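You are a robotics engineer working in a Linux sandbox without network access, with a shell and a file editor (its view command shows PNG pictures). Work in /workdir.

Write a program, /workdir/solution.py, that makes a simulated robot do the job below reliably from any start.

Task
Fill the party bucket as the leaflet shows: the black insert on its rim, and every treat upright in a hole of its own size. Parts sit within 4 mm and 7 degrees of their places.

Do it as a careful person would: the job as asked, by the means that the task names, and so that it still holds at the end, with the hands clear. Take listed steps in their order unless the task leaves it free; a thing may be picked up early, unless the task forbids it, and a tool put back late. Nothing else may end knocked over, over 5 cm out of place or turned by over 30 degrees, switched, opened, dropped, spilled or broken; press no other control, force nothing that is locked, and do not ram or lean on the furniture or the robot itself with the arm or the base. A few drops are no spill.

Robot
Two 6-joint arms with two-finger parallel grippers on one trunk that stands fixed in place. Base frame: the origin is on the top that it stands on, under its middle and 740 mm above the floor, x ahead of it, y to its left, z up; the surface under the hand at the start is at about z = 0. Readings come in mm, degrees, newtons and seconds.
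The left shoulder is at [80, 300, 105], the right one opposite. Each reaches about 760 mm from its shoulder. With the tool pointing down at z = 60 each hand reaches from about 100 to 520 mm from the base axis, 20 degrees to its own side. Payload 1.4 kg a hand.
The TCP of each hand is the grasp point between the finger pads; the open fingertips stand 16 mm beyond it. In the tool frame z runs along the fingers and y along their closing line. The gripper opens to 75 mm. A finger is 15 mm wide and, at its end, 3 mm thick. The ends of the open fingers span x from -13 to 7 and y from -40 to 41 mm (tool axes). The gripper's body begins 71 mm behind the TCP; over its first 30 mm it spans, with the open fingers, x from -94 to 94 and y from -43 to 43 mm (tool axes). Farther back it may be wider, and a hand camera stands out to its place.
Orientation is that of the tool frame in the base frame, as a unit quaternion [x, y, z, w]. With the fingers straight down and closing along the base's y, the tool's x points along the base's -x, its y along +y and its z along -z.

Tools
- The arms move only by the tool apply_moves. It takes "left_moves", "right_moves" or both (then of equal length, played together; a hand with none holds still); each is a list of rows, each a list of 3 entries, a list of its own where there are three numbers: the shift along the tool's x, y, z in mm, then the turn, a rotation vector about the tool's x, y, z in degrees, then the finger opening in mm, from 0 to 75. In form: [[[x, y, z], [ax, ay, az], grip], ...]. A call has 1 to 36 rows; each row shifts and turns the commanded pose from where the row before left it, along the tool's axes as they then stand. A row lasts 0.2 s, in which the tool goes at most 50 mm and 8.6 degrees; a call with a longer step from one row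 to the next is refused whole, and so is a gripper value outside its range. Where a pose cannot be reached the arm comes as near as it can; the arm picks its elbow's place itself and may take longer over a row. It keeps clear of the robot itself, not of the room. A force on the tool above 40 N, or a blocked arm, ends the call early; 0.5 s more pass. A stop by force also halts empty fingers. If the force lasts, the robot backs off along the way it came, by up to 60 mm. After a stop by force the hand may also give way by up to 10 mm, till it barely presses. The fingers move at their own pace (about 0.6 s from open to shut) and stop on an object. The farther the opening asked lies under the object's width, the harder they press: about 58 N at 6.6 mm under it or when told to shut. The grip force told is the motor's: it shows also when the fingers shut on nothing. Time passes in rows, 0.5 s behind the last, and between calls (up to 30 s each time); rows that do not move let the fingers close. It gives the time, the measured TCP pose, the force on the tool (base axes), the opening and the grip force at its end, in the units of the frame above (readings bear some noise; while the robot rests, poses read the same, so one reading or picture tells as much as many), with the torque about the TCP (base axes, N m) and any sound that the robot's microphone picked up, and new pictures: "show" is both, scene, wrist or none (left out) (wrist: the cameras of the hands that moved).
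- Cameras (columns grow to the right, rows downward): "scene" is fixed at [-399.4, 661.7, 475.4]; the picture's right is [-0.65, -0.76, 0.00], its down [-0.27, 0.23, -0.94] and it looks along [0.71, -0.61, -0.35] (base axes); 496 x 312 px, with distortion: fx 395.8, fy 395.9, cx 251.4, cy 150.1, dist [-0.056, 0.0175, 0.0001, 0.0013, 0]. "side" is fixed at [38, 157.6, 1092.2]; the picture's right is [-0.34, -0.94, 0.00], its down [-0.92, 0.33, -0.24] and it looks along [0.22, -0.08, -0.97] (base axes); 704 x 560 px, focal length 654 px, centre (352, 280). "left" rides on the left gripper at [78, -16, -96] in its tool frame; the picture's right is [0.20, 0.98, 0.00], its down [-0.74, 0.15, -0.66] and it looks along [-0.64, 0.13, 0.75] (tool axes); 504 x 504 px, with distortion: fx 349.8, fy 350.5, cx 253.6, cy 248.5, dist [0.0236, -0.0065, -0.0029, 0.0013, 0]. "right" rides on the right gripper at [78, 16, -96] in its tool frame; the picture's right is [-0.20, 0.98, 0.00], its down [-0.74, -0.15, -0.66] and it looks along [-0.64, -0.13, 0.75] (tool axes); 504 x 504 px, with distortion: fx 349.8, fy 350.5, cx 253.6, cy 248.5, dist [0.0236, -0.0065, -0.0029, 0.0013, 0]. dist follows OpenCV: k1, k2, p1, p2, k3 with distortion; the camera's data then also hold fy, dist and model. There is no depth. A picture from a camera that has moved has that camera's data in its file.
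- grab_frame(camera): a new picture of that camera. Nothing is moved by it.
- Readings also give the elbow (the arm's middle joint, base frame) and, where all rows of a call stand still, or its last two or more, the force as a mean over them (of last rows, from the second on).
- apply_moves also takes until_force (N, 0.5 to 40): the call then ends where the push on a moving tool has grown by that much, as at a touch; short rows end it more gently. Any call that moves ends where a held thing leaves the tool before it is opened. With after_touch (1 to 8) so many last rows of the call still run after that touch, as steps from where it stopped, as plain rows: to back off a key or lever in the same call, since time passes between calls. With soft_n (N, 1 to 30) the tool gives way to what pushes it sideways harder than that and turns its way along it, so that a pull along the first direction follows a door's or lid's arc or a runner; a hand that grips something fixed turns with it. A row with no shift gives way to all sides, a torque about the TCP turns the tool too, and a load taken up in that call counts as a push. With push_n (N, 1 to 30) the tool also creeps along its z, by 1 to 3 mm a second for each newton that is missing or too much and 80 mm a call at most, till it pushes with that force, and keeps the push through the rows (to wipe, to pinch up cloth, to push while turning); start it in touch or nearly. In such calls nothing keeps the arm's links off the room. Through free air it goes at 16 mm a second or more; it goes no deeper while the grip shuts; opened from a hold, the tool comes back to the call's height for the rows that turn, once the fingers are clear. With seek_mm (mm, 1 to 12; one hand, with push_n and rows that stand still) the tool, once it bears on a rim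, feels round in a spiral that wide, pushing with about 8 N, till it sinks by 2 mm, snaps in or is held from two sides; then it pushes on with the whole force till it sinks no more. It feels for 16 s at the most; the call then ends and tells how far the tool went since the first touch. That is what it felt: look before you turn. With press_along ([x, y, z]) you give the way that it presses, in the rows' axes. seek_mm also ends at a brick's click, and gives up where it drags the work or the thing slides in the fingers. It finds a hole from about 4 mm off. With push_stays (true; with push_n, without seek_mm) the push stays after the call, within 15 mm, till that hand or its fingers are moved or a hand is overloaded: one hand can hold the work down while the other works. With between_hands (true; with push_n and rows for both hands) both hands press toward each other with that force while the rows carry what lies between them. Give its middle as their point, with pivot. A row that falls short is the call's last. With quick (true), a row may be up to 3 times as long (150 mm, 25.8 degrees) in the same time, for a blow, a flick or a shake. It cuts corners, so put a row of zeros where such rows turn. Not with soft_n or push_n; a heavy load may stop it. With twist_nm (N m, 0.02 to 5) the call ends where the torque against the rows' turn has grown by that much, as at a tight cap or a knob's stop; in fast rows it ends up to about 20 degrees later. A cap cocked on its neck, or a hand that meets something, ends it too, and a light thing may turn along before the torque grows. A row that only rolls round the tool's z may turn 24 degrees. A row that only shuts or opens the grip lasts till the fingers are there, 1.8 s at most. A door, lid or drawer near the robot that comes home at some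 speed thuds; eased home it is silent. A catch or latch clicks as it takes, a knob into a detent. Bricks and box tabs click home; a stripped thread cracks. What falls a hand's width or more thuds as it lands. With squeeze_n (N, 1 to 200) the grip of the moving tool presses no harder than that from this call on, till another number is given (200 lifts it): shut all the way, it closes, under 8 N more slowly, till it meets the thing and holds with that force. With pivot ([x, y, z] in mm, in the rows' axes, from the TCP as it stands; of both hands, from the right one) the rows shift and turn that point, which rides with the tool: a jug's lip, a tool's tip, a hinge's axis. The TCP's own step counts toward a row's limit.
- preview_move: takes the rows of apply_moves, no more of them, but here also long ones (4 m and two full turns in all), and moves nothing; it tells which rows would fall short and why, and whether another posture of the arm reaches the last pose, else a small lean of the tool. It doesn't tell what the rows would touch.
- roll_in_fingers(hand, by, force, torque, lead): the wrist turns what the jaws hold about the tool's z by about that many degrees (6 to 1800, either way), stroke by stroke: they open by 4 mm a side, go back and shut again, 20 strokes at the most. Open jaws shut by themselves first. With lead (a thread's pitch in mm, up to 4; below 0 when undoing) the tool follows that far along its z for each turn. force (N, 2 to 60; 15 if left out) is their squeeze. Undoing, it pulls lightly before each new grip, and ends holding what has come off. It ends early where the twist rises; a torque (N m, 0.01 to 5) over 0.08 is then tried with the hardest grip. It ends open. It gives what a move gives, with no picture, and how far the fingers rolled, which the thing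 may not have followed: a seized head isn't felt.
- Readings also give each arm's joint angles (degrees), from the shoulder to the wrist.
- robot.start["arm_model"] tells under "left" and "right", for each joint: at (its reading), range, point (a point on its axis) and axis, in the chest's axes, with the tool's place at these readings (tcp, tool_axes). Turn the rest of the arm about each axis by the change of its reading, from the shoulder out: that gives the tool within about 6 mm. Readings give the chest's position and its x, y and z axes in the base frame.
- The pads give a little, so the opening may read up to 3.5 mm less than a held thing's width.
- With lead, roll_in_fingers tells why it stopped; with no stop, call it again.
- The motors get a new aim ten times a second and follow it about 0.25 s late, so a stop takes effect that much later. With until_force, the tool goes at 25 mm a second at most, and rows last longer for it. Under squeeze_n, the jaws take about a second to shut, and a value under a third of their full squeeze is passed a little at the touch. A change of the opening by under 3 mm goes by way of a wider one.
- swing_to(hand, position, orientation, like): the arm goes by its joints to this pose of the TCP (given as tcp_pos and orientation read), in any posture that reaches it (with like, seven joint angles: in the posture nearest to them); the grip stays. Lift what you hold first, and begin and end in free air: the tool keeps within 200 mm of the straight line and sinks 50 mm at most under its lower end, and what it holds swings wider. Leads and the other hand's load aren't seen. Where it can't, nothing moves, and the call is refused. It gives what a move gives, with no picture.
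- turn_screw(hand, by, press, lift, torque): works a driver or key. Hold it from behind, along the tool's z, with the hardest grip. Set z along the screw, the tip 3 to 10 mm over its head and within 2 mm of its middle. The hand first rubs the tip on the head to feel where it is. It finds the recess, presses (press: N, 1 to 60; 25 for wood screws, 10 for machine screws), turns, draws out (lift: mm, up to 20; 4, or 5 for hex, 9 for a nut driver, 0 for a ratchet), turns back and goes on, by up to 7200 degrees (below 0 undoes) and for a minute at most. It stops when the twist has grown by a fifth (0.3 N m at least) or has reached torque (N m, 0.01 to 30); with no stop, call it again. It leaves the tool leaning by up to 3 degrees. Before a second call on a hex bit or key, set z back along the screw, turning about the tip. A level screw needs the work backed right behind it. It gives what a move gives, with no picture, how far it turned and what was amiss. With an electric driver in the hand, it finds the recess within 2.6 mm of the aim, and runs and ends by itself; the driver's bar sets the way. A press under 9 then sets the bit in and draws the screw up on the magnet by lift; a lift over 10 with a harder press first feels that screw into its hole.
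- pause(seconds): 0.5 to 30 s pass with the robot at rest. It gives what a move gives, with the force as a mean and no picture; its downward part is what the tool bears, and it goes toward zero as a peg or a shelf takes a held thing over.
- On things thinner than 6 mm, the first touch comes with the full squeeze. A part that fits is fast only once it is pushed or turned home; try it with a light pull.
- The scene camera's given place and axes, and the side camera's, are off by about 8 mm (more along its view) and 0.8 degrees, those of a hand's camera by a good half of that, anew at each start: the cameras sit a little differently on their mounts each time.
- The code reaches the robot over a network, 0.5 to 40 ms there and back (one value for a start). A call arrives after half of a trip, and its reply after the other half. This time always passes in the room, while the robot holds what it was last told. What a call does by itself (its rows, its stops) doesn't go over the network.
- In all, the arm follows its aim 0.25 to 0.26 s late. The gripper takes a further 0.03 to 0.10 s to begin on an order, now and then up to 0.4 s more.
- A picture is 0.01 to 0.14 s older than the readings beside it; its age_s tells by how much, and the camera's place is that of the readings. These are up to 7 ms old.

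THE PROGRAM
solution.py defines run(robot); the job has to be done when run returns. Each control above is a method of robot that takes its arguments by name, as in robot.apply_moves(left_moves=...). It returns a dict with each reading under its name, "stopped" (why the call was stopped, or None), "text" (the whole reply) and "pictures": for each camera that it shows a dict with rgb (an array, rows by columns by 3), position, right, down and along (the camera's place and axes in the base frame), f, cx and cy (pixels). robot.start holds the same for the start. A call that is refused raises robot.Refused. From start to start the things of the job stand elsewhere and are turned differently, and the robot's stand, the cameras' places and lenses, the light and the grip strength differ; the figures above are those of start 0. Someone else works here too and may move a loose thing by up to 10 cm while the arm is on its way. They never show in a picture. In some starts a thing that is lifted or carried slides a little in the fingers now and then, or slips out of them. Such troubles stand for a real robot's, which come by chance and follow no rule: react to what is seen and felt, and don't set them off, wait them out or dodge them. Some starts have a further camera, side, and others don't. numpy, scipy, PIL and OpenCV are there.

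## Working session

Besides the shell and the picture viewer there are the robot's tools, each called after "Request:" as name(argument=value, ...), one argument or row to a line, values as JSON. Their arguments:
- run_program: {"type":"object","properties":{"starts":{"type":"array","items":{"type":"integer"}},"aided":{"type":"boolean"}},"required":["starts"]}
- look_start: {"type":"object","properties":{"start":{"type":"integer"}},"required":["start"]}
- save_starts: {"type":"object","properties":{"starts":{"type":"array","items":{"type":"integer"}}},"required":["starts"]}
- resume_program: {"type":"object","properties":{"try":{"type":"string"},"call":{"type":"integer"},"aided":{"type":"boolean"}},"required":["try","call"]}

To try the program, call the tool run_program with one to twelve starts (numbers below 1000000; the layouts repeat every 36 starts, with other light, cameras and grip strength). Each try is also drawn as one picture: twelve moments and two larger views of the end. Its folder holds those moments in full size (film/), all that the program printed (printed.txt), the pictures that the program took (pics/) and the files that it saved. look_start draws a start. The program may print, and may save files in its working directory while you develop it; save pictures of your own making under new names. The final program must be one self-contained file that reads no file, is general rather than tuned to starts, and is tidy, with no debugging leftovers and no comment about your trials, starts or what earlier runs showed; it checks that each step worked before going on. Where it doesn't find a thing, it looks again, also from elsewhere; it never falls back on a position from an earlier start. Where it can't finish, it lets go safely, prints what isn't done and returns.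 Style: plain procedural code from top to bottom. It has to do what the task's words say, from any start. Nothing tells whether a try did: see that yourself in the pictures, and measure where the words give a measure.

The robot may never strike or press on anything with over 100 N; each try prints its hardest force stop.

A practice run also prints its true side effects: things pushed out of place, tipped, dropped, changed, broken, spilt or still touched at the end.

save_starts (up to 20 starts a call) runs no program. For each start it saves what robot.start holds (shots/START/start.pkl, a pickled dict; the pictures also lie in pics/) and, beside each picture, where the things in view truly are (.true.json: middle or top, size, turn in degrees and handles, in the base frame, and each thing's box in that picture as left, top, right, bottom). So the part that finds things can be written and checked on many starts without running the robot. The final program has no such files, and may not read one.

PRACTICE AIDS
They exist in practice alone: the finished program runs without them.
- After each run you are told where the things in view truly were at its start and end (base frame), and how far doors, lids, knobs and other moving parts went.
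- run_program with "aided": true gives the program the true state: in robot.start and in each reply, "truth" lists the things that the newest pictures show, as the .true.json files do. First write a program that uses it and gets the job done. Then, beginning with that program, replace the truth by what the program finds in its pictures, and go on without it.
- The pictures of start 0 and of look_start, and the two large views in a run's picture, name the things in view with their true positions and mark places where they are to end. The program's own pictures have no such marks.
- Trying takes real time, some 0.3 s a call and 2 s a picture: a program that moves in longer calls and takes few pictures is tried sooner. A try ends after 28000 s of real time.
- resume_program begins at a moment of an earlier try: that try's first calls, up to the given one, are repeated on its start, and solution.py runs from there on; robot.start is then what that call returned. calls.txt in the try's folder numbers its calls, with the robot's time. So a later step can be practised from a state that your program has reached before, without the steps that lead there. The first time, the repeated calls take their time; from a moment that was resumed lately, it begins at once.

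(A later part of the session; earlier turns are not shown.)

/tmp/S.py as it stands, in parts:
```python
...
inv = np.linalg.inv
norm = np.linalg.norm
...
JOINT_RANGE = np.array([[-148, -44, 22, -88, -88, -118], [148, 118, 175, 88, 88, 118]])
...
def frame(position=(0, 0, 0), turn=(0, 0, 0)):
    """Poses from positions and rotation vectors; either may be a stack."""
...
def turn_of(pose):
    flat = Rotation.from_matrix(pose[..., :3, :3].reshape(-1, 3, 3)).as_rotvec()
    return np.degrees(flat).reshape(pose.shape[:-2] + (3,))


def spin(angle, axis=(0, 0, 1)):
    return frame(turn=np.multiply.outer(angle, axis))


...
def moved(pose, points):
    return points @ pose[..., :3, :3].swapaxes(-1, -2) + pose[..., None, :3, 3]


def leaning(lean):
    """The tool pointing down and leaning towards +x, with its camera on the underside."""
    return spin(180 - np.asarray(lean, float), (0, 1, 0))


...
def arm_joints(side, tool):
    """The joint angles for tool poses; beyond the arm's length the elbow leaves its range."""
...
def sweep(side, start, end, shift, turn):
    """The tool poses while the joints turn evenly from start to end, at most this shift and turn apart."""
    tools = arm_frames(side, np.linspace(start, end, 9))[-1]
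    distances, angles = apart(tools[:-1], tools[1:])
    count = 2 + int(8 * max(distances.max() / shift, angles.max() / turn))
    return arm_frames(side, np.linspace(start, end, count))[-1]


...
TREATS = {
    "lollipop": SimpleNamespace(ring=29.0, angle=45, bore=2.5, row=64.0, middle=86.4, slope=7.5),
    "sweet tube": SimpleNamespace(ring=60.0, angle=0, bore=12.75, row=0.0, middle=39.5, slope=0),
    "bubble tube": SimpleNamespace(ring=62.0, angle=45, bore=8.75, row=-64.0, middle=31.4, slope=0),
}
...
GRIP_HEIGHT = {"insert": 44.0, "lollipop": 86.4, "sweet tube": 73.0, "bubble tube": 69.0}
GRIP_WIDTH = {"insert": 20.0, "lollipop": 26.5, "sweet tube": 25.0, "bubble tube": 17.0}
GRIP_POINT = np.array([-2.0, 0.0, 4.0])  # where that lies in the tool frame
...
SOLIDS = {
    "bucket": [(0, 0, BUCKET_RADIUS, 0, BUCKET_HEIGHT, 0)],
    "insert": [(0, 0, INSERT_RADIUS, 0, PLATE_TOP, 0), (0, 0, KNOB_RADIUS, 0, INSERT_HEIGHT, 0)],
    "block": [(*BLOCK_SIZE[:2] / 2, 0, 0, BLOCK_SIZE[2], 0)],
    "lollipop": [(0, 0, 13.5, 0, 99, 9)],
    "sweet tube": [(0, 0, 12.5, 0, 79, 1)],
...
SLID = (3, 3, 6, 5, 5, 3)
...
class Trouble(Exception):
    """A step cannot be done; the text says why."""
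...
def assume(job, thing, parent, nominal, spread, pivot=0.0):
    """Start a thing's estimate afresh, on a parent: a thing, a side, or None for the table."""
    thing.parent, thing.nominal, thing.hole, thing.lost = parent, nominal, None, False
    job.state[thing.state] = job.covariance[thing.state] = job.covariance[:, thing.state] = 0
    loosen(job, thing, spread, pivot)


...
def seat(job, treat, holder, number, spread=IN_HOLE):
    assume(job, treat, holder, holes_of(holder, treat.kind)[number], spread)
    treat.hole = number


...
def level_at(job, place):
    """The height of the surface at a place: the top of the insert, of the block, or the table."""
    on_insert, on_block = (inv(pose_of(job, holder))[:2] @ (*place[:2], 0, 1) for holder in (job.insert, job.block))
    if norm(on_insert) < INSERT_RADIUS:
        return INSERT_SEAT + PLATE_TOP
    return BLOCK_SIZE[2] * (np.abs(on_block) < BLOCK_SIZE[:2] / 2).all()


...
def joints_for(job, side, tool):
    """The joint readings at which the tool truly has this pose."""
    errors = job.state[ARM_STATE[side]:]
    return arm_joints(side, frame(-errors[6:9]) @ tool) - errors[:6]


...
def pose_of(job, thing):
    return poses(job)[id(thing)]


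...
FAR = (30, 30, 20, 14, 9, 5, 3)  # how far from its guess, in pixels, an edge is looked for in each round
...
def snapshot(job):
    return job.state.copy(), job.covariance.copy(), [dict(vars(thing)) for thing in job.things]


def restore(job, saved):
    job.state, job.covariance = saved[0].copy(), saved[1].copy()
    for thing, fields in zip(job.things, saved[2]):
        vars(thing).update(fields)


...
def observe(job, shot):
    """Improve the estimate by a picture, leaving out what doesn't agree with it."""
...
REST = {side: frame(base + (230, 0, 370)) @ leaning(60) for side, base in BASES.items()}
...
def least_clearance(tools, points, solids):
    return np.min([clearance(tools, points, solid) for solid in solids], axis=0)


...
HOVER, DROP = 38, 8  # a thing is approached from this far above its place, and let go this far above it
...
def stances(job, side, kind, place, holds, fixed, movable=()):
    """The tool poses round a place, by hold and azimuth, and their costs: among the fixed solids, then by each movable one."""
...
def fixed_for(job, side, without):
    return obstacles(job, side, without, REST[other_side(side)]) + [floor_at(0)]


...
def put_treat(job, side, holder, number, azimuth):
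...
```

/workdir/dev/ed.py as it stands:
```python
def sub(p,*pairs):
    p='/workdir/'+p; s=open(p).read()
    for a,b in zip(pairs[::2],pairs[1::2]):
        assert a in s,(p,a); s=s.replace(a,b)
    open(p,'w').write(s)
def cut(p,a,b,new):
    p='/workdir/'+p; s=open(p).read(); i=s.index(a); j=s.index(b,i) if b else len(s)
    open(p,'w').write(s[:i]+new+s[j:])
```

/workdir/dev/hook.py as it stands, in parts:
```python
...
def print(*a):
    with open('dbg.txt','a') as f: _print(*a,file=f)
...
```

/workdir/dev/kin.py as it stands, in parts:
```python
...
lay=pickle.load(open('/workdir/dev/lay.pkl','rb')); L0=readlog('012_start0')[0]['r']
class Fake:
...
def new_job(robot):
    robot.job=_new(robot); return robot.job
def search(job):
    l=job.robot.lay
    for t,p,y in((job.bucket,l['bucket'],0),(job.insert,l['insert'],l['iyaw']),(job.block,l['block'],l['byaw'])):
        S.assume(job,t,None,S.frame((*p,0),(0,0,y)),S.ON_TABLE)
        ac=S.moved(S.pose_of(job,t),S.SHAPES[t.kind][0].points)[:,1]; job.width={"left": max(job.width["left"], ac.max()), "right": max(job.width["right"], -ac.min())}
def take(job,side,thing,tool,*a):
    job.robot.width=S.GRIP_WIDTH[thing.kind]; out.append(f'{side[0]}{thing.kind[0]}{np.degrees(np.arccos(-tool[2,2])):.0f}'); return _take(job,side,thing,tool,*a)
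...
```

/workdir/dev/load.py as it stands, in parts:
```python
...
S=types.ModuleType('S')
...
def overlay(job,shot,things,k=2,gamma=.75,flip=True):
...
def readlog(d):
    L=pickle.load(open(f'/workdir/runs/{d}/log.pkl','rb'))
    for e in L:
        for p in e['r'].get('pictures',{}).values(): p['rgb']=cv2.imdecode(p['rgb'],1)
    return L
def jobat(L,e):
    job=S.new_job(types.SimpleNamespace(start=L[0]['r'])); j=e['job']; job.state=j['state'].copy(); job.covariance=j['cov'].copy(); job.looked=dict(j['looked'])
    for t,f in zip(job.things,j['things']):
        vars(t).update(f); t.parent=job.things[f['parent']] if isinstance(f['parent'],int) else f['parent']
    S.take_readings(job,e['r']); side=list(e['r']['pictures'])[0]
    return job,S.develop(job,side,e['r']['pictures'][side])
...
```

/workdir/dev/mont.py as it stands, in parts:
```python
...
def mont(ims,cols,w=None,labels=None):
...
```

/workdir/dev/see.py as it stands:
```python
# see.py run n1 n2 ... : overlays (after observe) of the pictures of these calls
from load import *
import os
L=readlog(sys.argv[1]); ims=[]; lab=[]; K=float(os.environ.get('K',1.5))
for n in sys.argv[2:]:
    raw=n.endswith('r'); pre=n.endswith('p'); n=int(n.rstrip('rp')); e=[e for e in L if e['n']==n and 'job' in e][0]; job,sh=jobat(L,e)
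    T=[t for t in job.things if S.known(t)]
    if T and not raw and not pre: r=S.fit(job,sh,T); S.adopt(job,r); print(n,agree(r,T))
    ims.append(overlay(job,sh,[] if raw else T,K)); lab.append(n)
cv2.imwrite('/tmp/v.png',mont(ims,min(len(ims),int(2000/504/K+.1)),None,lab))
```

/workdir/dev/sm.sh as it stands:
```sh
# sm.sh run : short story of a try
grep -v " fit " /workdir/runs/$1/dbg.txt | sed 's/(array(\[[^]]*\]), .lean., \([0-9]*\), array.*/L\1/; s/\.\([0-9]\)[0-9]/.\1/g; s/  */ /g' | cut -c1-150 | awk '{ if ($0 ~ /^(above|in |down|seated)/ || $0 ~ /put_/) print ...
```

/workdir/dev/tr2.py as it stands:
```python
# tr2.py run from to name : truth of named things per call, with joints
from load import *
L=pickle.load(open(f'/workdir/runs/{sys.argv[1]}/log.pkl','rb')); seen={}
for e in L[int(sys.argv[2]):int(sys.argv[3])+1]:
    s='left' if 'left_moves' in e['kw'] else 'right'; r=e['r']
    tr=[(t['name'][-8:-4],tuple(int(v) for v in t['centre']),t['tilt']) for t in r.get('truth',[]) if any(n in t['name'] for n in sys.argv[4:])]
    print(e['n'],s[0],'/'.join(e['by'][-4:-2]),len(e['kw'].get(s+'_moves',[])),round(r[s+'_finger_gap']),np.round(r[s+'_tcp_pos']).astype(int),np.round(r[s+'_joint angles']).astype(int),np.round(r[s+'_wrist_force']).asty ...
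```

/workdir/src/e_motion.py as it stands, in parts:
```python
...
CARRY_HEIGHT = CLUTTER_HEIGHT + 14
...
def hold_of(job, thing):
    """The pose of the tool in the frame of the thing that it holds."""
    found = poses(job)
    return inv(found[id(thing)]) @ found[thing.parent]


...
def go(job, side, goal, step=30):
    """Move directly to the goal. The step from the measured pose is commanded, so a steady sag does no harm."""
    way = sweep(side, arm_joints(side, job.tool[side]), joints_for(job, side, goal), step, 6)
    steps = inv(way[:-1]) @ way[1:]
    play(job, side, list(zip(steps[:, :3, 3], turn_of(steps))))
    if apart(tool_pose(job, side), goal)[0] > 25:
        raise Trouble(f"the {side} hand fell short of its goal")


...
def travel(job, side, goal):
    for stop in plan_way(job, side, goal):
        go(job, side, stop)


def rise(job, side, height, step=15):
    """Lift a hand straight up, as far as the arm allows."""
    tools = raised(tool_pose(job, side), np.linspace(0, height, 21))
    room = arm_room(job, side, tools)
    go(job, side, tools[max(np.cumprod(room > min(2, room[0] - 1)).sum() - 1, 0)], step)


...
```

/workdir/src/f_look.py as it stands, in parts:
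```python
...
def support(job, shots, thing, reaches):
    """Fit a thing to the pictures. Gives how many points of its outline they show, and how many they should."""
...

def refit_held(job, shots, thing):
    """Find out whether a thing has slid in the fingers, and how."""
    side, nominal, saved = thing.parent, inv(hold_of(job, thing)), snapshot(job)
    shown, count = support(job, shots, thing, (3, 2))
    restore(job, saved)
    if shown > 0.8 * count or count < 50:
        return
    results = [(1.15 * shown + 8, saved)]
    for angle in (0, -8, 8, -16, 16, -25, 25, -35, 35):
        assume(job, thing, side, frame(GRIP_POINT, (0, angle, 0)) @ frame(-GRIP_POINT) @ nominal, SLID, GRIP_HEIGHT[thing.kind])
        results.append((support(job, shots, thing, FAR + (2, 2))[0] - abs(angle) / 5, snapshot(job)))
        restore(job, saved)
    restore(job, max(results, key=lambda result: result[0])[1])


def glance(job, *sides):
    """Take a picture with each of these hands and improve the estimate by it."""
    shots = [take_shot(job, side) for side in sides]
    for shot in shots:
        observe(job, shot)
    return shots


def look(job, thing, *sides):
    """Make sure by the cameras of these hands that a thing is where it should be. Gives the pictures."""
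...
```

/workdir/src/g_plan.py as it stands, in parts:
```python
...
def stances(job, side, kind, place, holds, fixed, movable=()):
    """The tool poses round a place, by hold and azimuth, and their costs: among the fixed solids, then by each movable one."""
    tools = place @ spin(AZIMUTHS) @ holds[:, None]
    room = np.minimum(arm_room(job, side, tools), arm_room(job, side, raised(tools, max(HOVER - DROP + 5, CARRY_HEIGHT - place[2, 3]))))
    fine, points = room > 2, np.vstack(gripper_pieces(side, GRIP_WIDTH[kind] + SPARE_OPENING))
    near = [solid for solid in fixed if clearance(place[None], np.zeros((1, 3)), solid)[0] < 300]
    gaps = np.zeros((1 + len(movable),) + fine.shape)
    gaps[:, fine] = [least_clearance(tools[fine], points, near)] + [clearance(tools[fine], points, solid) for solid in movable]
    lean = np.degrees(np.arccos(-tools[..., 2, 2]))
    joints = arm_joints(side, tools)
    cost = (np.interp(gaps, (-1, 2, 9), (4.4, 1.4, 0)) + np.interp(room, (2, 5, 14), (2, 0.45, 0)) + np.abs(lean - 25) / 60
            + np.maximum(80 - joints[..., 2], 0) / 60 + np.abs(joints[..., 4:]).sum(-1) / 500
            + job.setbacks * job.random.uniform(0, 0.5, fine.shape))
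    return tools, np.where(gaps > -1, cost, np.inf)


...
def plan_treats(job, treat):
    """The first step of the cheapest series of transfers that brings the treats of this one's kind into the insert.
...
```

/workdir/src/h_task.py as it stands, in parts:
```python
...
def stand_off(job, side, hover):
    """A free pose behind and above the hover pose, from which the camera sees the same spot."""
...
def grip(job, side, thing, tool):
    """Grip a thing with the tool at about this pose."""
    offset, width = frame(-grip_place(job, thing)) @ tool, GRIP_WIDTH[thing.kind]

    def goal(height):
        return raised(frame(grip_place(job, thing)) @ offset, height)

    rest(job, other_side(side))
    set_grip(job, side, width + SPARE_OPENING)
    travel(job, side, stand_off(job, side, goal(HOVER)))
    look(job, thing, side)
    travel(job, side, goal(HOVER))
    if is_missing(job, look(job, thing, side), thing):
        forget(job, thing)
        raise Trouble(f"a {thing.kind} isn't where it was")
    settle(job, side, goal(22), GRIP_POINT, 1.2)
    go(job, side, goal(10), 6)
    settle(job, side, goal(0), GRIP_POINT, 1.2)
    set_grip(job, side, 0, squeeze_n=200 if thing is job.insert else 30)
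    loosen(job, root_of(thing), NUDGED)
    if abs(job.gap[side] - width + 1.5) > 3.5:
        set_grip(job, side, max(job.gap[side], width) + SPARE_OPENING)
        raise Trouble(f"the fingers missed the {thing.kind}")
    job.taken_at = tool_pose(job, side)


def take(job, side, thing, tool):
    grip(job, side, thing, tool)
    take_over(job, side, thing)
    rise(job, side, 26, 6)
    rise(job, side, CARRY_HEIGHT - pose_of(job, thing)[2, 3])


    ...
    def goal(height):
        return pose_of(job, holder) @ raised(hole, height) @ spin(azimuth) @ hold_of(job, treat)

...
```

View /workdir/runs/022_start6/film.png

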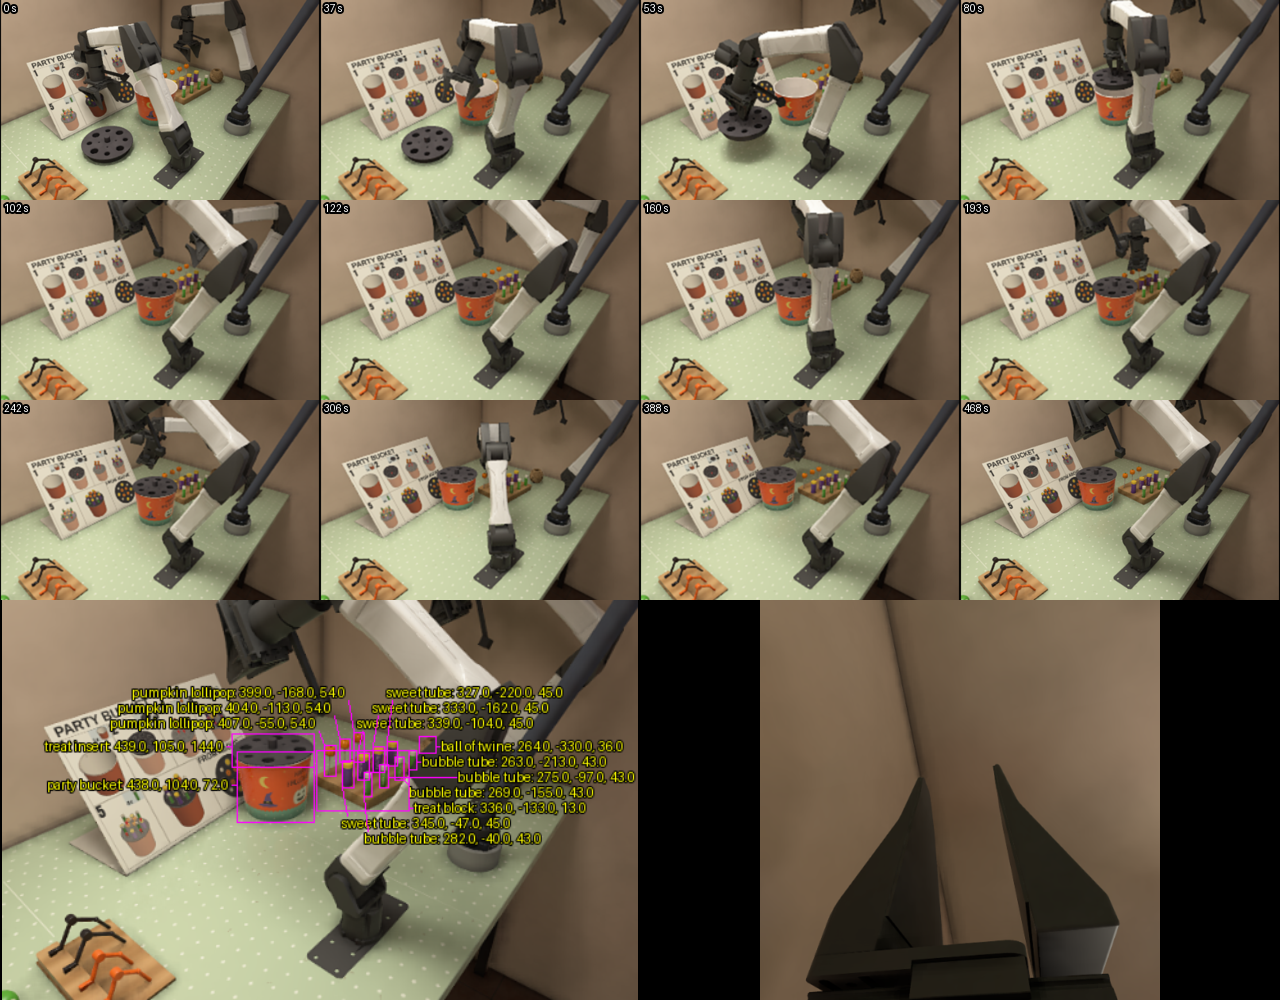

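```bash
cd /workdir/dev && cat kin.py ed.py; for s in 1 4 12; do echo "== $s"; sh sm.sh 022_start$s | uniq -c | sed 's/^ *1 //' | cut -c1-110 | grep -A40 -m1 DROP | grep -v "^\[.* take .*[0-9] L"; done | head -90
```

```text
# kinematic dry run of the planning on the true layouts
from load import *
import time, traceback
from scipy.spatial.transform import Rotation as R
lay=pickle.load(open('/workdir/dev/lay.pkl','rb')); L0=readlog('012_start0')[0]['r']
class Fake:
    Refused=KeyboardInterrupt
    def __init__(s):
        s.start=L0; s.rows=0; s.calls=0; s.path=[]
        s.T={k:S.frame(L0[k+'_tcp_pos'],np.degrees(R.from_quat(L0[k+'_orientation']).as_rotvec())) for k in S.BASES}; s.gap={k:75. for k in S.BASES}
    def apply_moves(s,**kw):
        s.calls+=1
        for k in S.BASES:
            for sh,tu,g in kw.get(k+'_moves',[]):
                assert S.norm(sh)<=50 and S.norm(tu)<=8.6,(sh,tu)
                s.T[k]=s.T[k]@S.frame(sh,tu); s.rows+=1
                if g==0 and s.gap[k]!=0 and not S.held_by(s.job,k): s.gap[k]=s.width-1
                elif g>0: s.gap[k]=g
        r={'stopped':None}
        for k in S.BASES: r[k+'_tcp_pos']=s.T[k][:3,3]; r[k+'_orientation']=R.from_matrix(s.T[k][:3,:3]).as_quat(); r[k+'_finger_gap']=s.gap[k]; r[k+'_wrist_force']=[0,0,0]
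        return r
out=[]
S.print=lambda *a: out.append(' '.join(map(str,a))) if 'Trouble' in str(a[0]) or 'Not' in str(a[0]) else None
S.glance=lambda *a: []; S.look=lambda *a,**k: []; S.refit_held=lambda *a: None; S.agrees=lambda *a,**k: True
_new=S.new_job; _take=S.take; _put=S.put_treat; _way=S.plan_way
def new_job(robot):
    robot.job=_new(robot); return robot.job
def search(job):
    l=job.robot.lay
    for t,p,y in((job.bucket,l['bucket'],0),(job.insert,l['insert'],l['iyaw']),(job.block,l['block'],l['byaw'])):
        S.assume(job,t,None,S.frame((*p,0),(0,0,y)),S.ON_TABLE)
        ac=S.moved(S.pose_of(job,t),S.SHAPES[t.kind][0].points)[:,1]; job.width={"left": max(job.width["left"], ac.max()), "right": max(job.width["right"], -ac.min())}
def take(job,side,thing,tool,*a):
    job.robot.width=S.GRIP_WIDTH[thing.kind]; out.append(f'{side[0]}{thing.kind[0]}{np.degrees(np.arccos(-tool[2,2])):.0f}'); return _take(job,side,thing,tool,*a)
def plan_way(job,side,goal):
    t=time.time(); w=_way(job,side,goal); job.robot.path.append((len(w),time.time()-t)); return w
S.new_job,S.search,S.take,S.plan_way=new_job,search,take,plan_way
S.develop=lambda *a: None; S.fit=lambda job,*a,**k: types.SimpleNamespace(state=job.state,covariance=job.covariance,surprise=0)
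if __name__=='__main__':
  for n in (map(int,sys.argv[1:]) if sys.argv[1:] else lay):
    if n not in lay: continue
    f=Fake(); f.lay=lay[n]; out.clear(); t=time.time()
    try: S.run(f)
    except Exception as e: out.append('CRASH '+traceback.format_exc()[-400:])
    p=np.array(f.path); print(n,sum(t.parent is f.job.insert for t in f.job.treats),f'calls {f.calls} rows {f.rows} stops {p[:,0].max():.0f} slow {p[:,1].max():.1f} cpu {time.time()-t:.0f}',' '.join(out),flush=True)
def sub(p,*pairs):
    p='/workdir/'+p; s=open(p).read()
    for a,b in zip(pairs[::2],pairs[1::2]):
        assert a in s,(p,a); s=s.replace(a,b)
    open(p,'w').write(s)
def cut(p,a,b,new):
    p='/workdir/'+p; s=open(p).read(); i=s.index(a); j=s.index(b,i) if b else len(s)
    open(p,'w').write(s[:i]+new+s[j:])
== 1
DROP 154 lollipop
Trouble: the lollipop has left the fingers.
[155] t=272 search_treat lollipop
[179] t=351 take right lollipop L56
      2 Trouble: the right hand fell short of its goal.
[188] t=370 take left lollipop L38
Trouble: the right hand fell short of its goal.
[189] t=376 take left lollipop L38 | [205] t=398 put_treat left insert 0 90.0
Trouble: the bucket has been moved. | [208] t=409 put_treat left insert 0 90.0
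 REFIT 214 lollipop [22.2 -8.2 2.3] [ -5.7 -15.4 -1.4] 55 0.9 | above [-0.1 -0.4 26.4] | in [ 0.6 -0.6 14.6] |
DROP 326 sweet tube
Trouble: the sweet tube has left the fingers.
[328] t=614 search_treat sweet tube
DROP 571 bubble tube
Trouble: the bubble tube has left the fingers.
[572] t=1097 search_treat bubble tube
[577] t=1113 take right bubble tube L36
Trouble: no free way for the right hand.
[579] t=1120 take right bubble tube L23
Trouble: no free way for the right hand.
[579] t=1120 take right bubble tube L33
Trouble: no free way for the right hand.
[579] t=1120 take right bubble tube L42
Trouble: no free way for the right hand.
[579] t=1120 take right bubble tube L42
Trouble: no free way for the right hand.
[579] t=1120 take right bubble tube L28
Trouble: no free way for the right hand.
[579] t=1120 take right bubble tube L30
Trouble: no free way for the right hand.
[579] t=1120 take right bubble tube L30
Trouble: no free way for the right hand.
== 4
DROP 230 sweet tube
Trouble: the sweet tube has left the fingers.
[232] t=347 search_treat sweet tube
 REFIT 357 bubble tube [ 1.5 -0.5 -0.7] [ 0.1 0.6 -0.8] 86 0.9 | above [ 0.5 0.0 24.7] | in [-1.5 0.4 14.6] | 
DROP 388 bubble tube
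Trouble: the bubble tube has left the fingers.
[388] t=602 search_treat bubble tube
Trouble: a bubble tube can't be found.
DROP 488 bubble tube
Trouble: the bubble tube has left the fingers.
[488] t=910 search_treat bubble tube
[494] t=928 take right bubble tube L62
 [498] STOP stopped in row 15 (right hand): the arm was blocked (forearm on something outside); the commanded 
Trouble: the right hand was stopped: stopped in row 15 (right hand): the arm was blocked (forearm on something
[499] t=942 take right bubble tube L48
 [507] STOP stopped in row 1 (right hand): the force on the tool passed its limit at 45 N (the readings are fr
Trouble: the right hand was stopped: stopped in row 1 (right hand): the force on the tool passed its limit at 
[508] t=957 take right bubble tube L58
 [511] STOP None ['joint 3 at its end (1 is at the shoulder); short by 8.0 mm and 2.0 degrees)']
 [513] STOP None ['joint 3 at its end (1 is at the shoulder); short by 5.0 mm and 0.0 degrees)']
 [514] STOP None ['joint 3 at its end (1 is at the shoulder); short by 5.0 mm and 0.0 degrees)']
 [515] STOP None ['joint 3 at its end (1 is at the shoulder); short by 4.0 mm and 0.0 degrees)']
 [516] STOP None ['joint 3 at its end (1 is at the shoulder); short by 4.0 mm and 0.0 degrees)']
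 [517] STOP None ['joint 3 at its end (1 is at the shoulder); short by 5.0 mm and 0.0 degrees)']
 [518] STOP None ['joint 3 at its end (1 is at the shoulder); short by 5.0 mm and 0.0 degrees)']
 [519] STOP None ['joint 3 at its end (1 is at the shoulder); short by 4.0 mm and 0.0 degrees)']
Trouble: the right hand fell short of its goal.
[520] t=969 take right bubble tube L39
 [530] STOP stopped in row 2 (right hand): the force on the tool passed its limit at 51 N (the readings are fr
Trouble: the right hand was stopped: stopped in row 2 (right hand): the force on the tool passed its limit at 
[531] t=981 take right bubble tube L57
 [533] STOP None ['joint 3 at its end (1 is at the shoulder); short by 3.0 mm and 2.0 degrees)']
 [535] STOP None ['joint 3 at its end (1 is at the shoulder); short by 4.0 mm and 1.0 degrees)']
 [537] STOP None ['joint 3 at its end (1 is at the shoulder); short by 4.0 mm and 0.0 degrees)']
 [538] STOP None ['joint 3 at its end (1 is at the shoulder); short by 4.0 mm and 0.0 degrees)']
== 12
DROP 87 lollipop | [88] t=141 put_treat right insert 1 292.5
 REFIT 103 lollipop [-0.1 -0.3 -2.5] [0.8 2.0 0.1] 76 0.4
Trouble: the right hand fell short of its goal.
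Trouble: the right hand fell short of its goal. | [105] t=168 put_treat right insert 3 75.0
 REFIT 116 lollipop [-6.3 7.2 1.9] [ 3.6 5.4 -0.7] 81 0.3
 REFIT 119 lollipop [-6.7 2.3 -1.0] [1.9 4.3 0.2 ] 80 0.2 | above [-0.5 -0.2 26.2] | in [ 0.1 -0.7 10.9]
 REFIT 128 lollipop [-49.8 8.0 0.0] [ 3.5 31.5 -6.1] 75 0.5 | down [-21.2 -46.5 7.7]
Trouble: the bucket has been moved.
DROP 150 lollipop
Trouble: the lollipop has left the fingers.
[151] t=249 search_treat lollipop
[218] t=436 take right lollipop L29
 [223] STOP None ['joint 6 at its end (1 is at the shoulder); short by 3.0 mm and 5.0 degrees)']
Trouble: the right hand fell short of its goal.
[224] t=451 take right lollipop L52
 [230] STOP None ['joint 6 at its end (1 is at the shoulder); short by 4.0 mm and 5.0 degrees)']
Trouble: the right hand fell short of its goal.
[231] t=477 take right lollipop L39
 [235] STOP None ['joint 6 at its end (1 is at the shoulder); short by 4.0 mm and 5.0 degrees)']
Trouble: the right hand fell short of its goal.
```

```bash
cd /workdir/dev && export OMP_NUM_THREADS=1 OPENBLAS_NUM_THREADS=1; python - <<'E'
from ed import *
sub('src/g_plan.py',"np.where(gaps > -1, cost, np.inf)","np.where(fine & (gaps > -1), cost, np.inf)")
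E
python tr2.py 022_start12 84 90 lolli | cut -c1-250
cat > mc.py <<'E'
# mc.py seed count : kinematic trials with a treat lying somewhere
from kin import *
def setup(n,rng):
    f=Fake(); f.lay=lay[n]; job=S.new_job(f); search(job)
    for s in S.BASES: f.T[s]=S.REST[s].copy(); job.tool[s]=S.REST[s].copy()
    job.spare=S.pose_of(job,job.insert)
    S.assume(job,job.insert,job.bucket,S.frame((0,0,S.INSERT_SEAT),(0,0,rng.uniform(0,90))),S.ON_RIM)
    k=rng.integers(12)
    for i in range(k): S.seat(job,job.treats[i],job.insert,i%4)
    t=job.treats[k]; kind=S.TREATS[t.kind]; a=S.pose_of(job,t)[:2,3]; b=S.pose_of(job,job.bucket)[:2,3]
    while True:
        p=a+(b-a)*rng.uniform(0,1)**2+rng.normal(0,60,2); lev=S.level_at(job,p)
        P=S.frame((*p,lev+S.GRIP_WIDTH[t.kind]/2),(0,0,rng.uniform(0,360)))@S.spin(90-kind.slope,(0,1,0))@S.frame((0,0,-kind.middle))
        ax=S.moved(P,np.array([[0,0,z] for z in np.linspace(5,S.GRIP_HEIGHT[t.kind],8)]))
        if any(S.level_at(job,q)!=lev for q in ax[2:]): continue
        sol=[(S.pose_of(job,o),s) for o in job.things if o is not t for s in S.SOLIDS[o.kind]]
        if S.least_clearance(np.eye(4)[None],ax,sol)[0]>(4 if t.kind=='lollipop' else S.GRIP_WIDTH[t.kind]/2-1) and p[0]>90: break
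    S.assume(job,t,None,P,np.zeros(6)); return f,job,t,k,p,lev,P
if __name__=='__main__':
  rng=np.random.default_rng(int(sys.argv[1]))
  for i in range(int(sys.argv[2])):
    n=rng.choice(list(lay)); f,job,t,k,p,lev,P=setup(n,rng); res=''
    try:
        side,_,tool=S.plan_treats(job,t); res=f'{side} lean {np.degrees(np.arccos(-tool[2,2])):.0f} '
        S.take(job,side,t,tool); res+='taken '; pl=S.plan_treats(job,t); res+=pl[0].kind; S.put_treat(job,side,*pl); res+=' OK'
    except S.Trouble as e: res+=' '+str(e)
    print(n,k,t.kind,p.round(),lev,'head dir',round(np.degrees(np.arctan2(P[1,2],P[0,2]))),res,flush=True)
E
sed -i 's/^S.glance=lambda/S.is_missing=lambda *a: False; S.glance=lambda/' kin.py
(python mc.py 1 25 > /tmp/a.txt 2>&1 &  python mc.py 2 25 > /tmp/b.txt 2>&1; wait); cat /tmp/a.txt /tmp/b.txt | sort -k7,7n
```

```text
84 r take/grip 3 33 [ 359 -225  108] [ 14 -11   0 121  38  90   1] [0 0 0] [('loll', (362, -224, 54), 2), ('loll', (264, -88, 173), 1), ('loll', (360, -339, 54), 2), ('loll', (359, -396, 54), 2)]
85 r grip/settle 2 33 [ 359 -224   96] [ 14 -11   0 124  35  90   1] [ 0 -1  0] []
86 r take/grip 3 25 [ 359 -224   96] [ 14 -11   0 124  35  90   2] [-1 -1  0] []
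87 r take/rise 13 25 [ 359 -224  122] [ 14 -12   0 119  41  91   2] [0 0 0] [('loll', (361, -224, 59), 3)]
88 r take/rise 5 25 [ 358 -224  183] [ 14 -11   0 104  55  91   2] [-3 -2 -3] [('loll', (359, -224, 120), 3)]
89 r put_treat/travel 3 25 [ 343 -185  246] [ 22 -11   0  90  65  90   0] [-1  0 -2] [('loll', (348, -185, 183), 6)]
90 r put_treat/travel 6 25 [272 -39 306] [52  2  0 63 78 92  3] [-1 -1 -3] [('loll', (278, -39, 242), 7)]
18 4 sweet tube [ 436. -347.] 26.0 head dir -139 right lean 15 taken insert OK
17 6 sweet tube [ 313. -344.] 26.0 head dir -76 right lean 15 taken insert OK
30 11 bubble tube [ 108. -303.] 0.0 head dir 83  no way to bring each bubble tube into the insert
22 10 bubble tube [ 195. -296.] 0.0 head dir 83  no way to bring each bubble tube into the insert
21 4 sweet tube [ 360. -225.] 147.0 head dir 55  no way to bring each sweet tube into the insert
33 4 sweet tube [ 209. -206.] 0.0 head dir -10 right lean 17 taken insert OK
25 7 sweet tube [ 375. -205.] 26.0 head dir -50 right lean 15 taken insert OK
0 9 bubble tube [ 325. -183.] 26.0 head dir -99 right lean 17 taken insert OK
1 11 bubble tube [ 273. -182.] 26.0 head dir 137 right lean 22 taken insert OK
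11 7 sweet tube [ 360. -167.] 26.0 head dir -66 right lean 15 taken insert OK
30 11 bubble tube [ 160. -146.] 26.0 head dir -138 right lean 43 taken insert OK
12 4 sweet tube [ 208. -139.] 0.0 head dir -59  no way to bring each sweet tube into the insert
32 5 sweet tube [ 326. -138.] 26.0 head dir -70 right lean 40 taken insert OK
16 11 bubble tube [  99. -126.] 0.0 head dir -63 right lean 34 taken block OK
2 5 sweet tube [ 384. -119.] 26.0 head dir 113 right lean 26 taken insert OK
24 7 sweet tube [ 399. -118.] 26.0 head dir -118 right lean 15 taken insert OK
9 9 bubble tube [ 243. -111.] 26.0 head dir 115 right lean 15 taken insert OK
28 6 sweet tube [ 242. -107.] 26.0 head dir 139 left lean 31 taken insert OK
25 6 sweet tube [ 414. -106.] 26.0 head dir -91 right lean 34 taken insert OK
1 4 sweet tube [410. -28.] 0.0 head dir -34  no way to bring each sweet tube into the insert
10 6 sweet tube [377.  21.] 0.0 head dir 14  no way to bring each sweet tube into the insert
12 0 lollipop [ 396. -209.] 0.0 head dir 109  no way to bring each lollipop into the insert
13 0 lollipop [323.  26.] 0.0 head dir 48  no way to bring each lollipop into the insert
16 0 lollipop [293.  40.] 0.0 head dir 7  no way to bring each lollipop into the insert
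16 1 lollipop [360.  42.] 0.0 head dir 135  no way to bring each lollipop into the insert
16 10 bubble tube [255.  54.] 0.0 head dir 153 right lean 28 taken insert OK
16 2 lollipop [ 409. -190.] 0.0 head dir -142 right lean 8 taken insert OK
25 6 sweet tube [287.  22.] 0.0 head dir 77  no way to bring each sweet tube into the insert
27 11 bubble tube [123. -73.] 0.0 head dir 124  no way to bring each bubble tube into the insert
27 3 lollipop [ 341. -221.] 0.0 head dir 178 right lean 26 taken insert OK
28 1 lollipop [443.  -2.] 0.0 head dir 108 left lean 20 taken insert OK
29 3 lollipop [182. 127.] 0.0 head dir -98  no way to bring each lollipop into the insert
29 8 bubble tube [240. 220.] 0.0 head dir -129  no way to bring each bubble tube into the insert
33 3 lollipop [142. 291.] 0.0 head dir -4  no way to bring each lollipop into the insert
35 2 lollipop [234. 111.] 147.0 head dir 67 left lean 11 taken insert no free way for the left hand
4 0 lollipop [498. 100.] 0.0 head dir -123 left lean 11 taken insert OK
4 3 lollipop [ 419. -224.] 0.0 head dir 94 right lean 7 taken insert OK
6 4 sweet tube [376.  11.] 0.0 head dir -141 right lean 28 taken insert OK
6 8 bubble tube [262.   7.] 0.0 head dir 56  no way to bring each bubble tube into the insert
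9 0 lollipop [366.  31.] 0.0 head dir -137  no way to bring each lollipop into the insert
0 7 sweet tube [335. -19.] 26.0 head dir -77 right lean 34 taken insert OK
16 4 sweet tube [245. -38.] 26.0 head dir 7 right lean 27 taken insert OK
20 10 bubble tube [302. -97.] 26.0 head dir 15 left lean 46 taken insert OK
23 6 sweet tube [253. -18.] 26.0 head dir 17 right lean 33 taken insert OK
25 8 bubble tube [380. -40.] 26.0 head dir 169 left lean 31 taken insert OK
3 10 bubble tube [163. -84.] 26.0 head dir 72 right lean 21 taken insert OK
30 9 bubble tube [206. -42.] 26.0 head dir -26 right lean 15 taken insert OK
33 6 sweet tube [193. 212.] 26.0 head dir 106 left lean 23 taken insert OK
4 4 sweet tube [276.  54.] 147.0 head dir -26 right lean 27 taken insert OK
4 5 sweet tube [291.  44.] 147.0 head dir 174 right lean 35 taken insert OK
```

```bash
cd /workdir/dev && export OMP_NUM_THREADS=1 OPENBLAS_NUM_THREADS=1; grep -A22 "DROP 87" ../runs/022_start12/dbg.txt | cut -c1-130; K=1.3 python see.py 022_start12 $(grep -A22 "DROP 87" ../runs/022_start12/dbg.txt | grep " fit " | sed 's/^ *\[\([0-9]*\).*/\1p/' | uniq | head -3)
```

```text
DROP 87 lollipop
[88] t=141 put_treat right insert 1 292.5
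  [91] r fit ins116:0.84/1.00 lol75:0.45 s=1.1
  [94] l fit buc84:1.00 ins264:0.88/0.97 blo18:1.00 lol23:0.96 s=2.5
  [95] r fit ins208:0.74/1.00 lol76:0.36 s=1.6
  [95] r fit ins208:0.74/1.00 s=1.3
  [102] l fit buc84:1.00 ins263:0.85/0.98 blo19:1.00 lol22:0.59 s=2.6
  [103] r fit ins221:0.06/0.12 lol71:0.14 lol77:0.30 s=1.6
  [103] r fit  s=0.0
  [103] r fit ins186:0.75/0.96 s=9.7
  [103] r fit ins220:0.03/0.07 lol71:0.14 s=0.2
  REFIT 103 lollipop [-0.14 -0.35 -2.59] [0.86 2.03 0.17] 76 0.46
Trouble: the right hand fell short of its goal.
Trouble: the right hand fell short of its goal.
[105] t=168 put_treat right insert 3 75.0
  [110] r fit ins98:0.12 lol30:0.07 lol77:0.10 s=1.1
  [110] r fit  s=0.0
  [110] r fit ins117:0.66/0.98 s=5.8
  [115] l fit buc79:0.20 ins308:0.20/0.12 lol46:0.09 blo41:0.98 lol24:0.08 s=2.0
  [115] l fit blo40:1.00 s=1.2
  [115] l fit buc78:0.19 ins309:0.18/0.11 lol46:0.09 s=1.5
  [115] l fit buc77:0.16 ins308:0.18/0.08 lol46:0.07 s=0.4
  [115] l fit lol25:0.44 s=1.6
```

View /tmp/v.png

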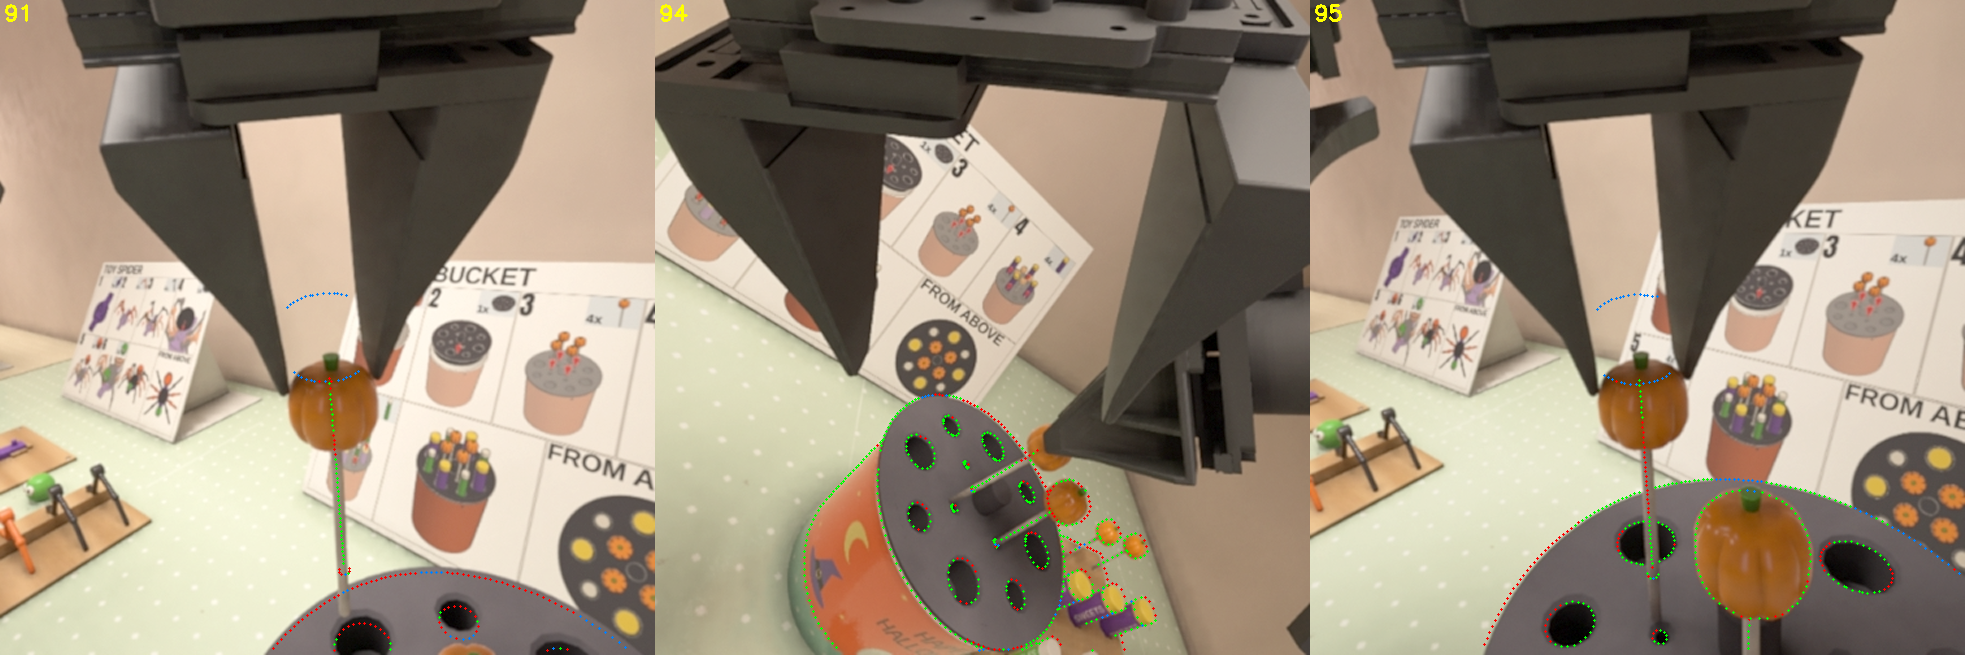

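```bash
cd /workdir/dev && export OMP_NUM_THREADS=1 OPENBLAS_NUM_THREADS=1; python - <<'E'
from ed import *
cut('src/f_look.py','def refit_held','def glance','''def refit_held(job, shots, thing):
    """Find out whether a thing has slid or tilted in the fingers, and how."""
    side, nominal, saved = thing.parent, inv(hold_of(job, thing)), snapshot(job)
    shown, count = support(job, shots, thing, (3, 2))
    restore(job, saved)
    results = [(1.15 * shown + 8, saved)]
    for slide in (0, -10, -20, 10):
        if count < 50 or shown > (0.7 if slide else 0.8) * count:
            break
        for angle in (0, -8, 8, -16, 16, -25, 25, -35, 35):
            guess = frame(GRIP_POINT, (0, angle, 0)) @ frame(-GRIP_POINT) @ nominal @ frame((0, 0, slide))
            assume(job, thing, side, guess, SLID, GRIP_HEIGHT[thing.kind] - slide)
            shown_so = support(job, shots, thing, FAR + (2, 2))[0]
            results.append((shown_so - abs(angle) / 5 - abs(slide) / 3, snapshot(job)))
            shown = max(shown, shown_so)
            restore(job, saved)
    restore(job, max(results, key=lambda result: result[0])[1])


''')
sub('src/e_motion.py','''    way = sweep(side, arm_joints(side, job.tool[side]), joints_for(job, side, goal), step, 6)
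''','''    joints = np.array([arm_joints(side, job.tool[side]), joints_for(job, side, goal)])
    beyond = np.maximum(JOINT_RANGE[0] - joints, joints - JOINT_RANGE[1]).max(1)
    if beyond[1] > max(beyond[0], 0) + 3:
        raise Trouble(f"the goal is out of the {side} hand's reach")
    way = sweep(side, *joints, step, 6)
''')
sub('src/h_task.py','''    rise(job, side, CARRY_HEIGHT - pose_of(job, thing)[2, 3])''','''    rise(job, side, max(CARRY_HEIGHT - pose_of(job, thing)[2, 3], 55))''',
'''    travel(job, side, stand_off(job, side, goal(HOVER)))
    look(job, holder, side)
''','''    travel(job, side, stand_off(job, side, goal(HOVER)))
    refit_held(job, look(job, holder, side), treat)
''')
E
cat > rf.py <<'E'
# rf.py run n... : refit_held on logged pictures
from load import *
import time
L=readlog(sys.argv[1]); ims=[]
for n in sys.argv[2:]:
    e=[e for e in L if e['n']==int(n) and 'job' in e][0]; job,sh=jobat(L,e); S.observe(job,sh)
    t=[t for t in job.things if isinstance(t.parent,str)][0]; a=S.hold_of(job,t); t0=time.time(); S.refit_held(job,[sh],t); d=a@S.inv(S.hold_of(job,t))
    s=S.support(job,[sh],t,(2,)); print(n,d[:3,3],S.turn_of(d),np.round(s),round(time.time()-t0,1)); ims.append(overlay(job,sh,[t],1.2))
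cv2.imwrite('/tmp/v.png',mont(ims,min(3,len(ims)),None,sys.argv[2:]))
E
python rf.py 022_start12 91 95 110
```

```text
91 [ 14.49  -2.13 -19.43] [-1.01 -9.68  0.45] [81. 85.] 2.8
95 [  0.08  -0.45 -19.8 ] [ 0.   -0.78  0.62] [78. 89.] 2.7
110 [ 14.65   6.12 -13.3 ] [ 3.48 -9.17  0.99] [47. 80.] 5.7
```

```bash
cd /workdir/dev && export OMP_NUM_THREADS=1 OPENBLAS_NUM_THREADS=1; cat > mc2.py <<'E'
from mc import *
rng=np.random.default_rng(int(sys.argv[1]))
for i in range(int(sys.argv[2])):
    n=rng.choice(list(lay)); f,job,t,k,p,lev,P=setup(n,rng); res=''
    try: S.plan_treats(job,t); print('direct'); continue
    except S.Trouble: pass
    point=S.GRIP_POINT+(0,0,15-S.GRIP_WIDTH[t.kind]/2)
    for h in ([S.GRIP_HEIGHT[t.kind]] if t.kind=='lollipop' else [S.GRIP_HEIGHT[t.kind],40,10]):
        holds=S.frame((0,0,h))@S.leaning(np.r_[np.arange(30,151,15),-np.arange(30,151,15)])@S.frame(-point)
        res+=f' h{h:.0f}: '+' '.join('%.1f'%S.stances(job,s,t.kind,P,holds,S.fixed_for(job,s,[t]))[1].min() for s in S.BASES)
    print(n,k,t.kind,p.round(),lev,'head dir',round(np.degrees(np.arctan2(P[1,2],P[0,2]))),'bucket',round(S.norm(p-S.pose_of(job,job.bucket)[:2,3])),res,flush=True)
E
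(python mc2.py 1 50 > /tmp/a.txt 2>&1 &  python mc2.py 2 50 > /tmp/b.txt 2>&1; wait); cat /tmp/a.txt /tmp/b.txt | grep -c direct;  cat /tmp/a.txt /tmp/b.txt | grep -v direct
```

```text
66
10 6 sweet tube [377.  21.] 0.0 head dir 14 bucket 146  h73: 2.5 inf h40: 2.4 inf h10: 5.0 inf
25 6 sweet tube [287.  22.] 0.0 head dir 77 bucket 139  h73: inf inf h40: inf 3.3 h10: 5.9 2.4
16 1 lollipop [360.  42.] 0.0 head dir 135 bucket 111  h86: inf inf
22 10 bubble tube [ 195. -296.] 0.0 head dir 83 bucket 169  h69: inf 3.9 h40: inf 3.9 h10: inf 2.0
6 8 bubble tube [262.   7.] 0.0 head dir 56 bucket 138  h69: inf inf h40: inf inf h10: inf 3.8
16 0 lollipop [293.  40.] 0.0 head dir 7 bucket 101  h86: inf inf
13 0 lollipop [323.  26.] 0.0 head dir 48 bucket 95  h86: inf inf
12 9 bubble tube [ 182. -186.] 0.0 head dir 77 bucket 154  h69: inf inf h40: 4.6 inf h10: inf 4.8
15 9 bubble tube [ 316. -335.] 26.0 head dir -62 bucket 230  h69: inf 2.6 h40: inf 1.7 h10: inf 1.7
24 3 lollipop [ 497. -244.] 0.0 head dir -3 bucket 420  h86: inf 2.3
17 8 bubble tube [ 159. -267.] 0.0 head dir 150 bucket 142  h69: inf 6.1 h40: inf 4.0 h10: inf 2.7
9 6 sweet tube [286. 102.] 147.0 head dir 113 bucket 60  h73: inf inf h40: inf inf h10: inf 2.4
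20 4 sweet tube [402.  51.] 0.0 head dir -105 bucket 163  h73: 1.9 inf h40: 1.8 3.0 h10: 1.8 3.4
22 10 bubble tube [ 244. -357.] 26.0 head dir 104 bucket 215  h69: inf 1.9 h40: inf 1.7 h10: inf 1.7
15 10 bubble tube [ 270. -338.] 26.0 head dir -46 bucket 236  h69: inf 2.5 h40: 5.9 1.7 h10: 4.6 1.7
12 1 lollipop [ 393. -157.] 0.0 head dir 156 bucket 134  h86: inf inf
29 3 lollipop [182. 127.] 0.0 head dir -98 bucket 113  h86: inf inf
12 4 sweet tube [ 208. -139.] 0.0 head dir -59 bucket 103  h73: inf inf h40: inf inf h10: inf inf
9 0 lollipop [366.  31.] 0.0 head dir -137 bucket 119  h86: inf inf
1 4 sweet tube [410. -28.] 0.0 head dir -34 bucket 175  h73: 3.2 2.7 h40: 2.6 5.8 h10: 3.6 inf
29 8 bubble tube [240. 220.] 0.0 head dir -129 bucket 110  h69: inf inf h40: 4.6 inf h10: 4.4 inf
21 4 sweet tube [ 360. -225.] 147.0 head dir 55 bucket 68  h73: inf 4.6 h40: inf inf h10: inf 2.3
33 3 lollipop [142. 291.] 0.0 head dir -4 bucket 388  h86: inf inf
30 11 bubble tube [ 108. -303.] 0.0 head dir 83 bucket 478  h69: inf inf h40: inf inf h10: inf inf
12 0 lollipop [ 396. -209.] 0.0 head dir 109 bucket 173  h86: inf 3.8
27 11 bubble tube [123. -73.] 0.0 head dir 124 bucket 242  h69: 4.3 4.8 h40: 4.3 4.2 h10: 2.9 1.7
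15 2 lollipop [ 470. -450.] 0.0 head dir 94 bucket 382  h86: inf inf
20 0 lollipop [249. 263.] 0.0 head dir 159 bucket 132  h86: inf inf
9 10 bubble tube [359.  84.] 147.0 head dir -175 bucket 67  h69: inf inf h40: inf inf h10: inf inf
25 0 lollipop [ 438. -121.] 26.0 head dir 100 bucket 291  h86: inf inf
29 11 bubble tube [373.  45.] 0.0 head dir 76 bucket 112  h69: inf inf h40: inf inf h10: inf inf
5 2 lollipop [298.  80.] 147.0 head dir 40 bucket 47  h86: inf 2.2
24 1 lollipop [398. -92.] 26.0 head dir -121 bucket 240  h86: 3.8 inf
21 9 bubble tube [ 405. -371.] 26.0 head dir -24 bucket 210  h69: inf 2.2 h40: inf 1.8 h10: inf 1.7
```

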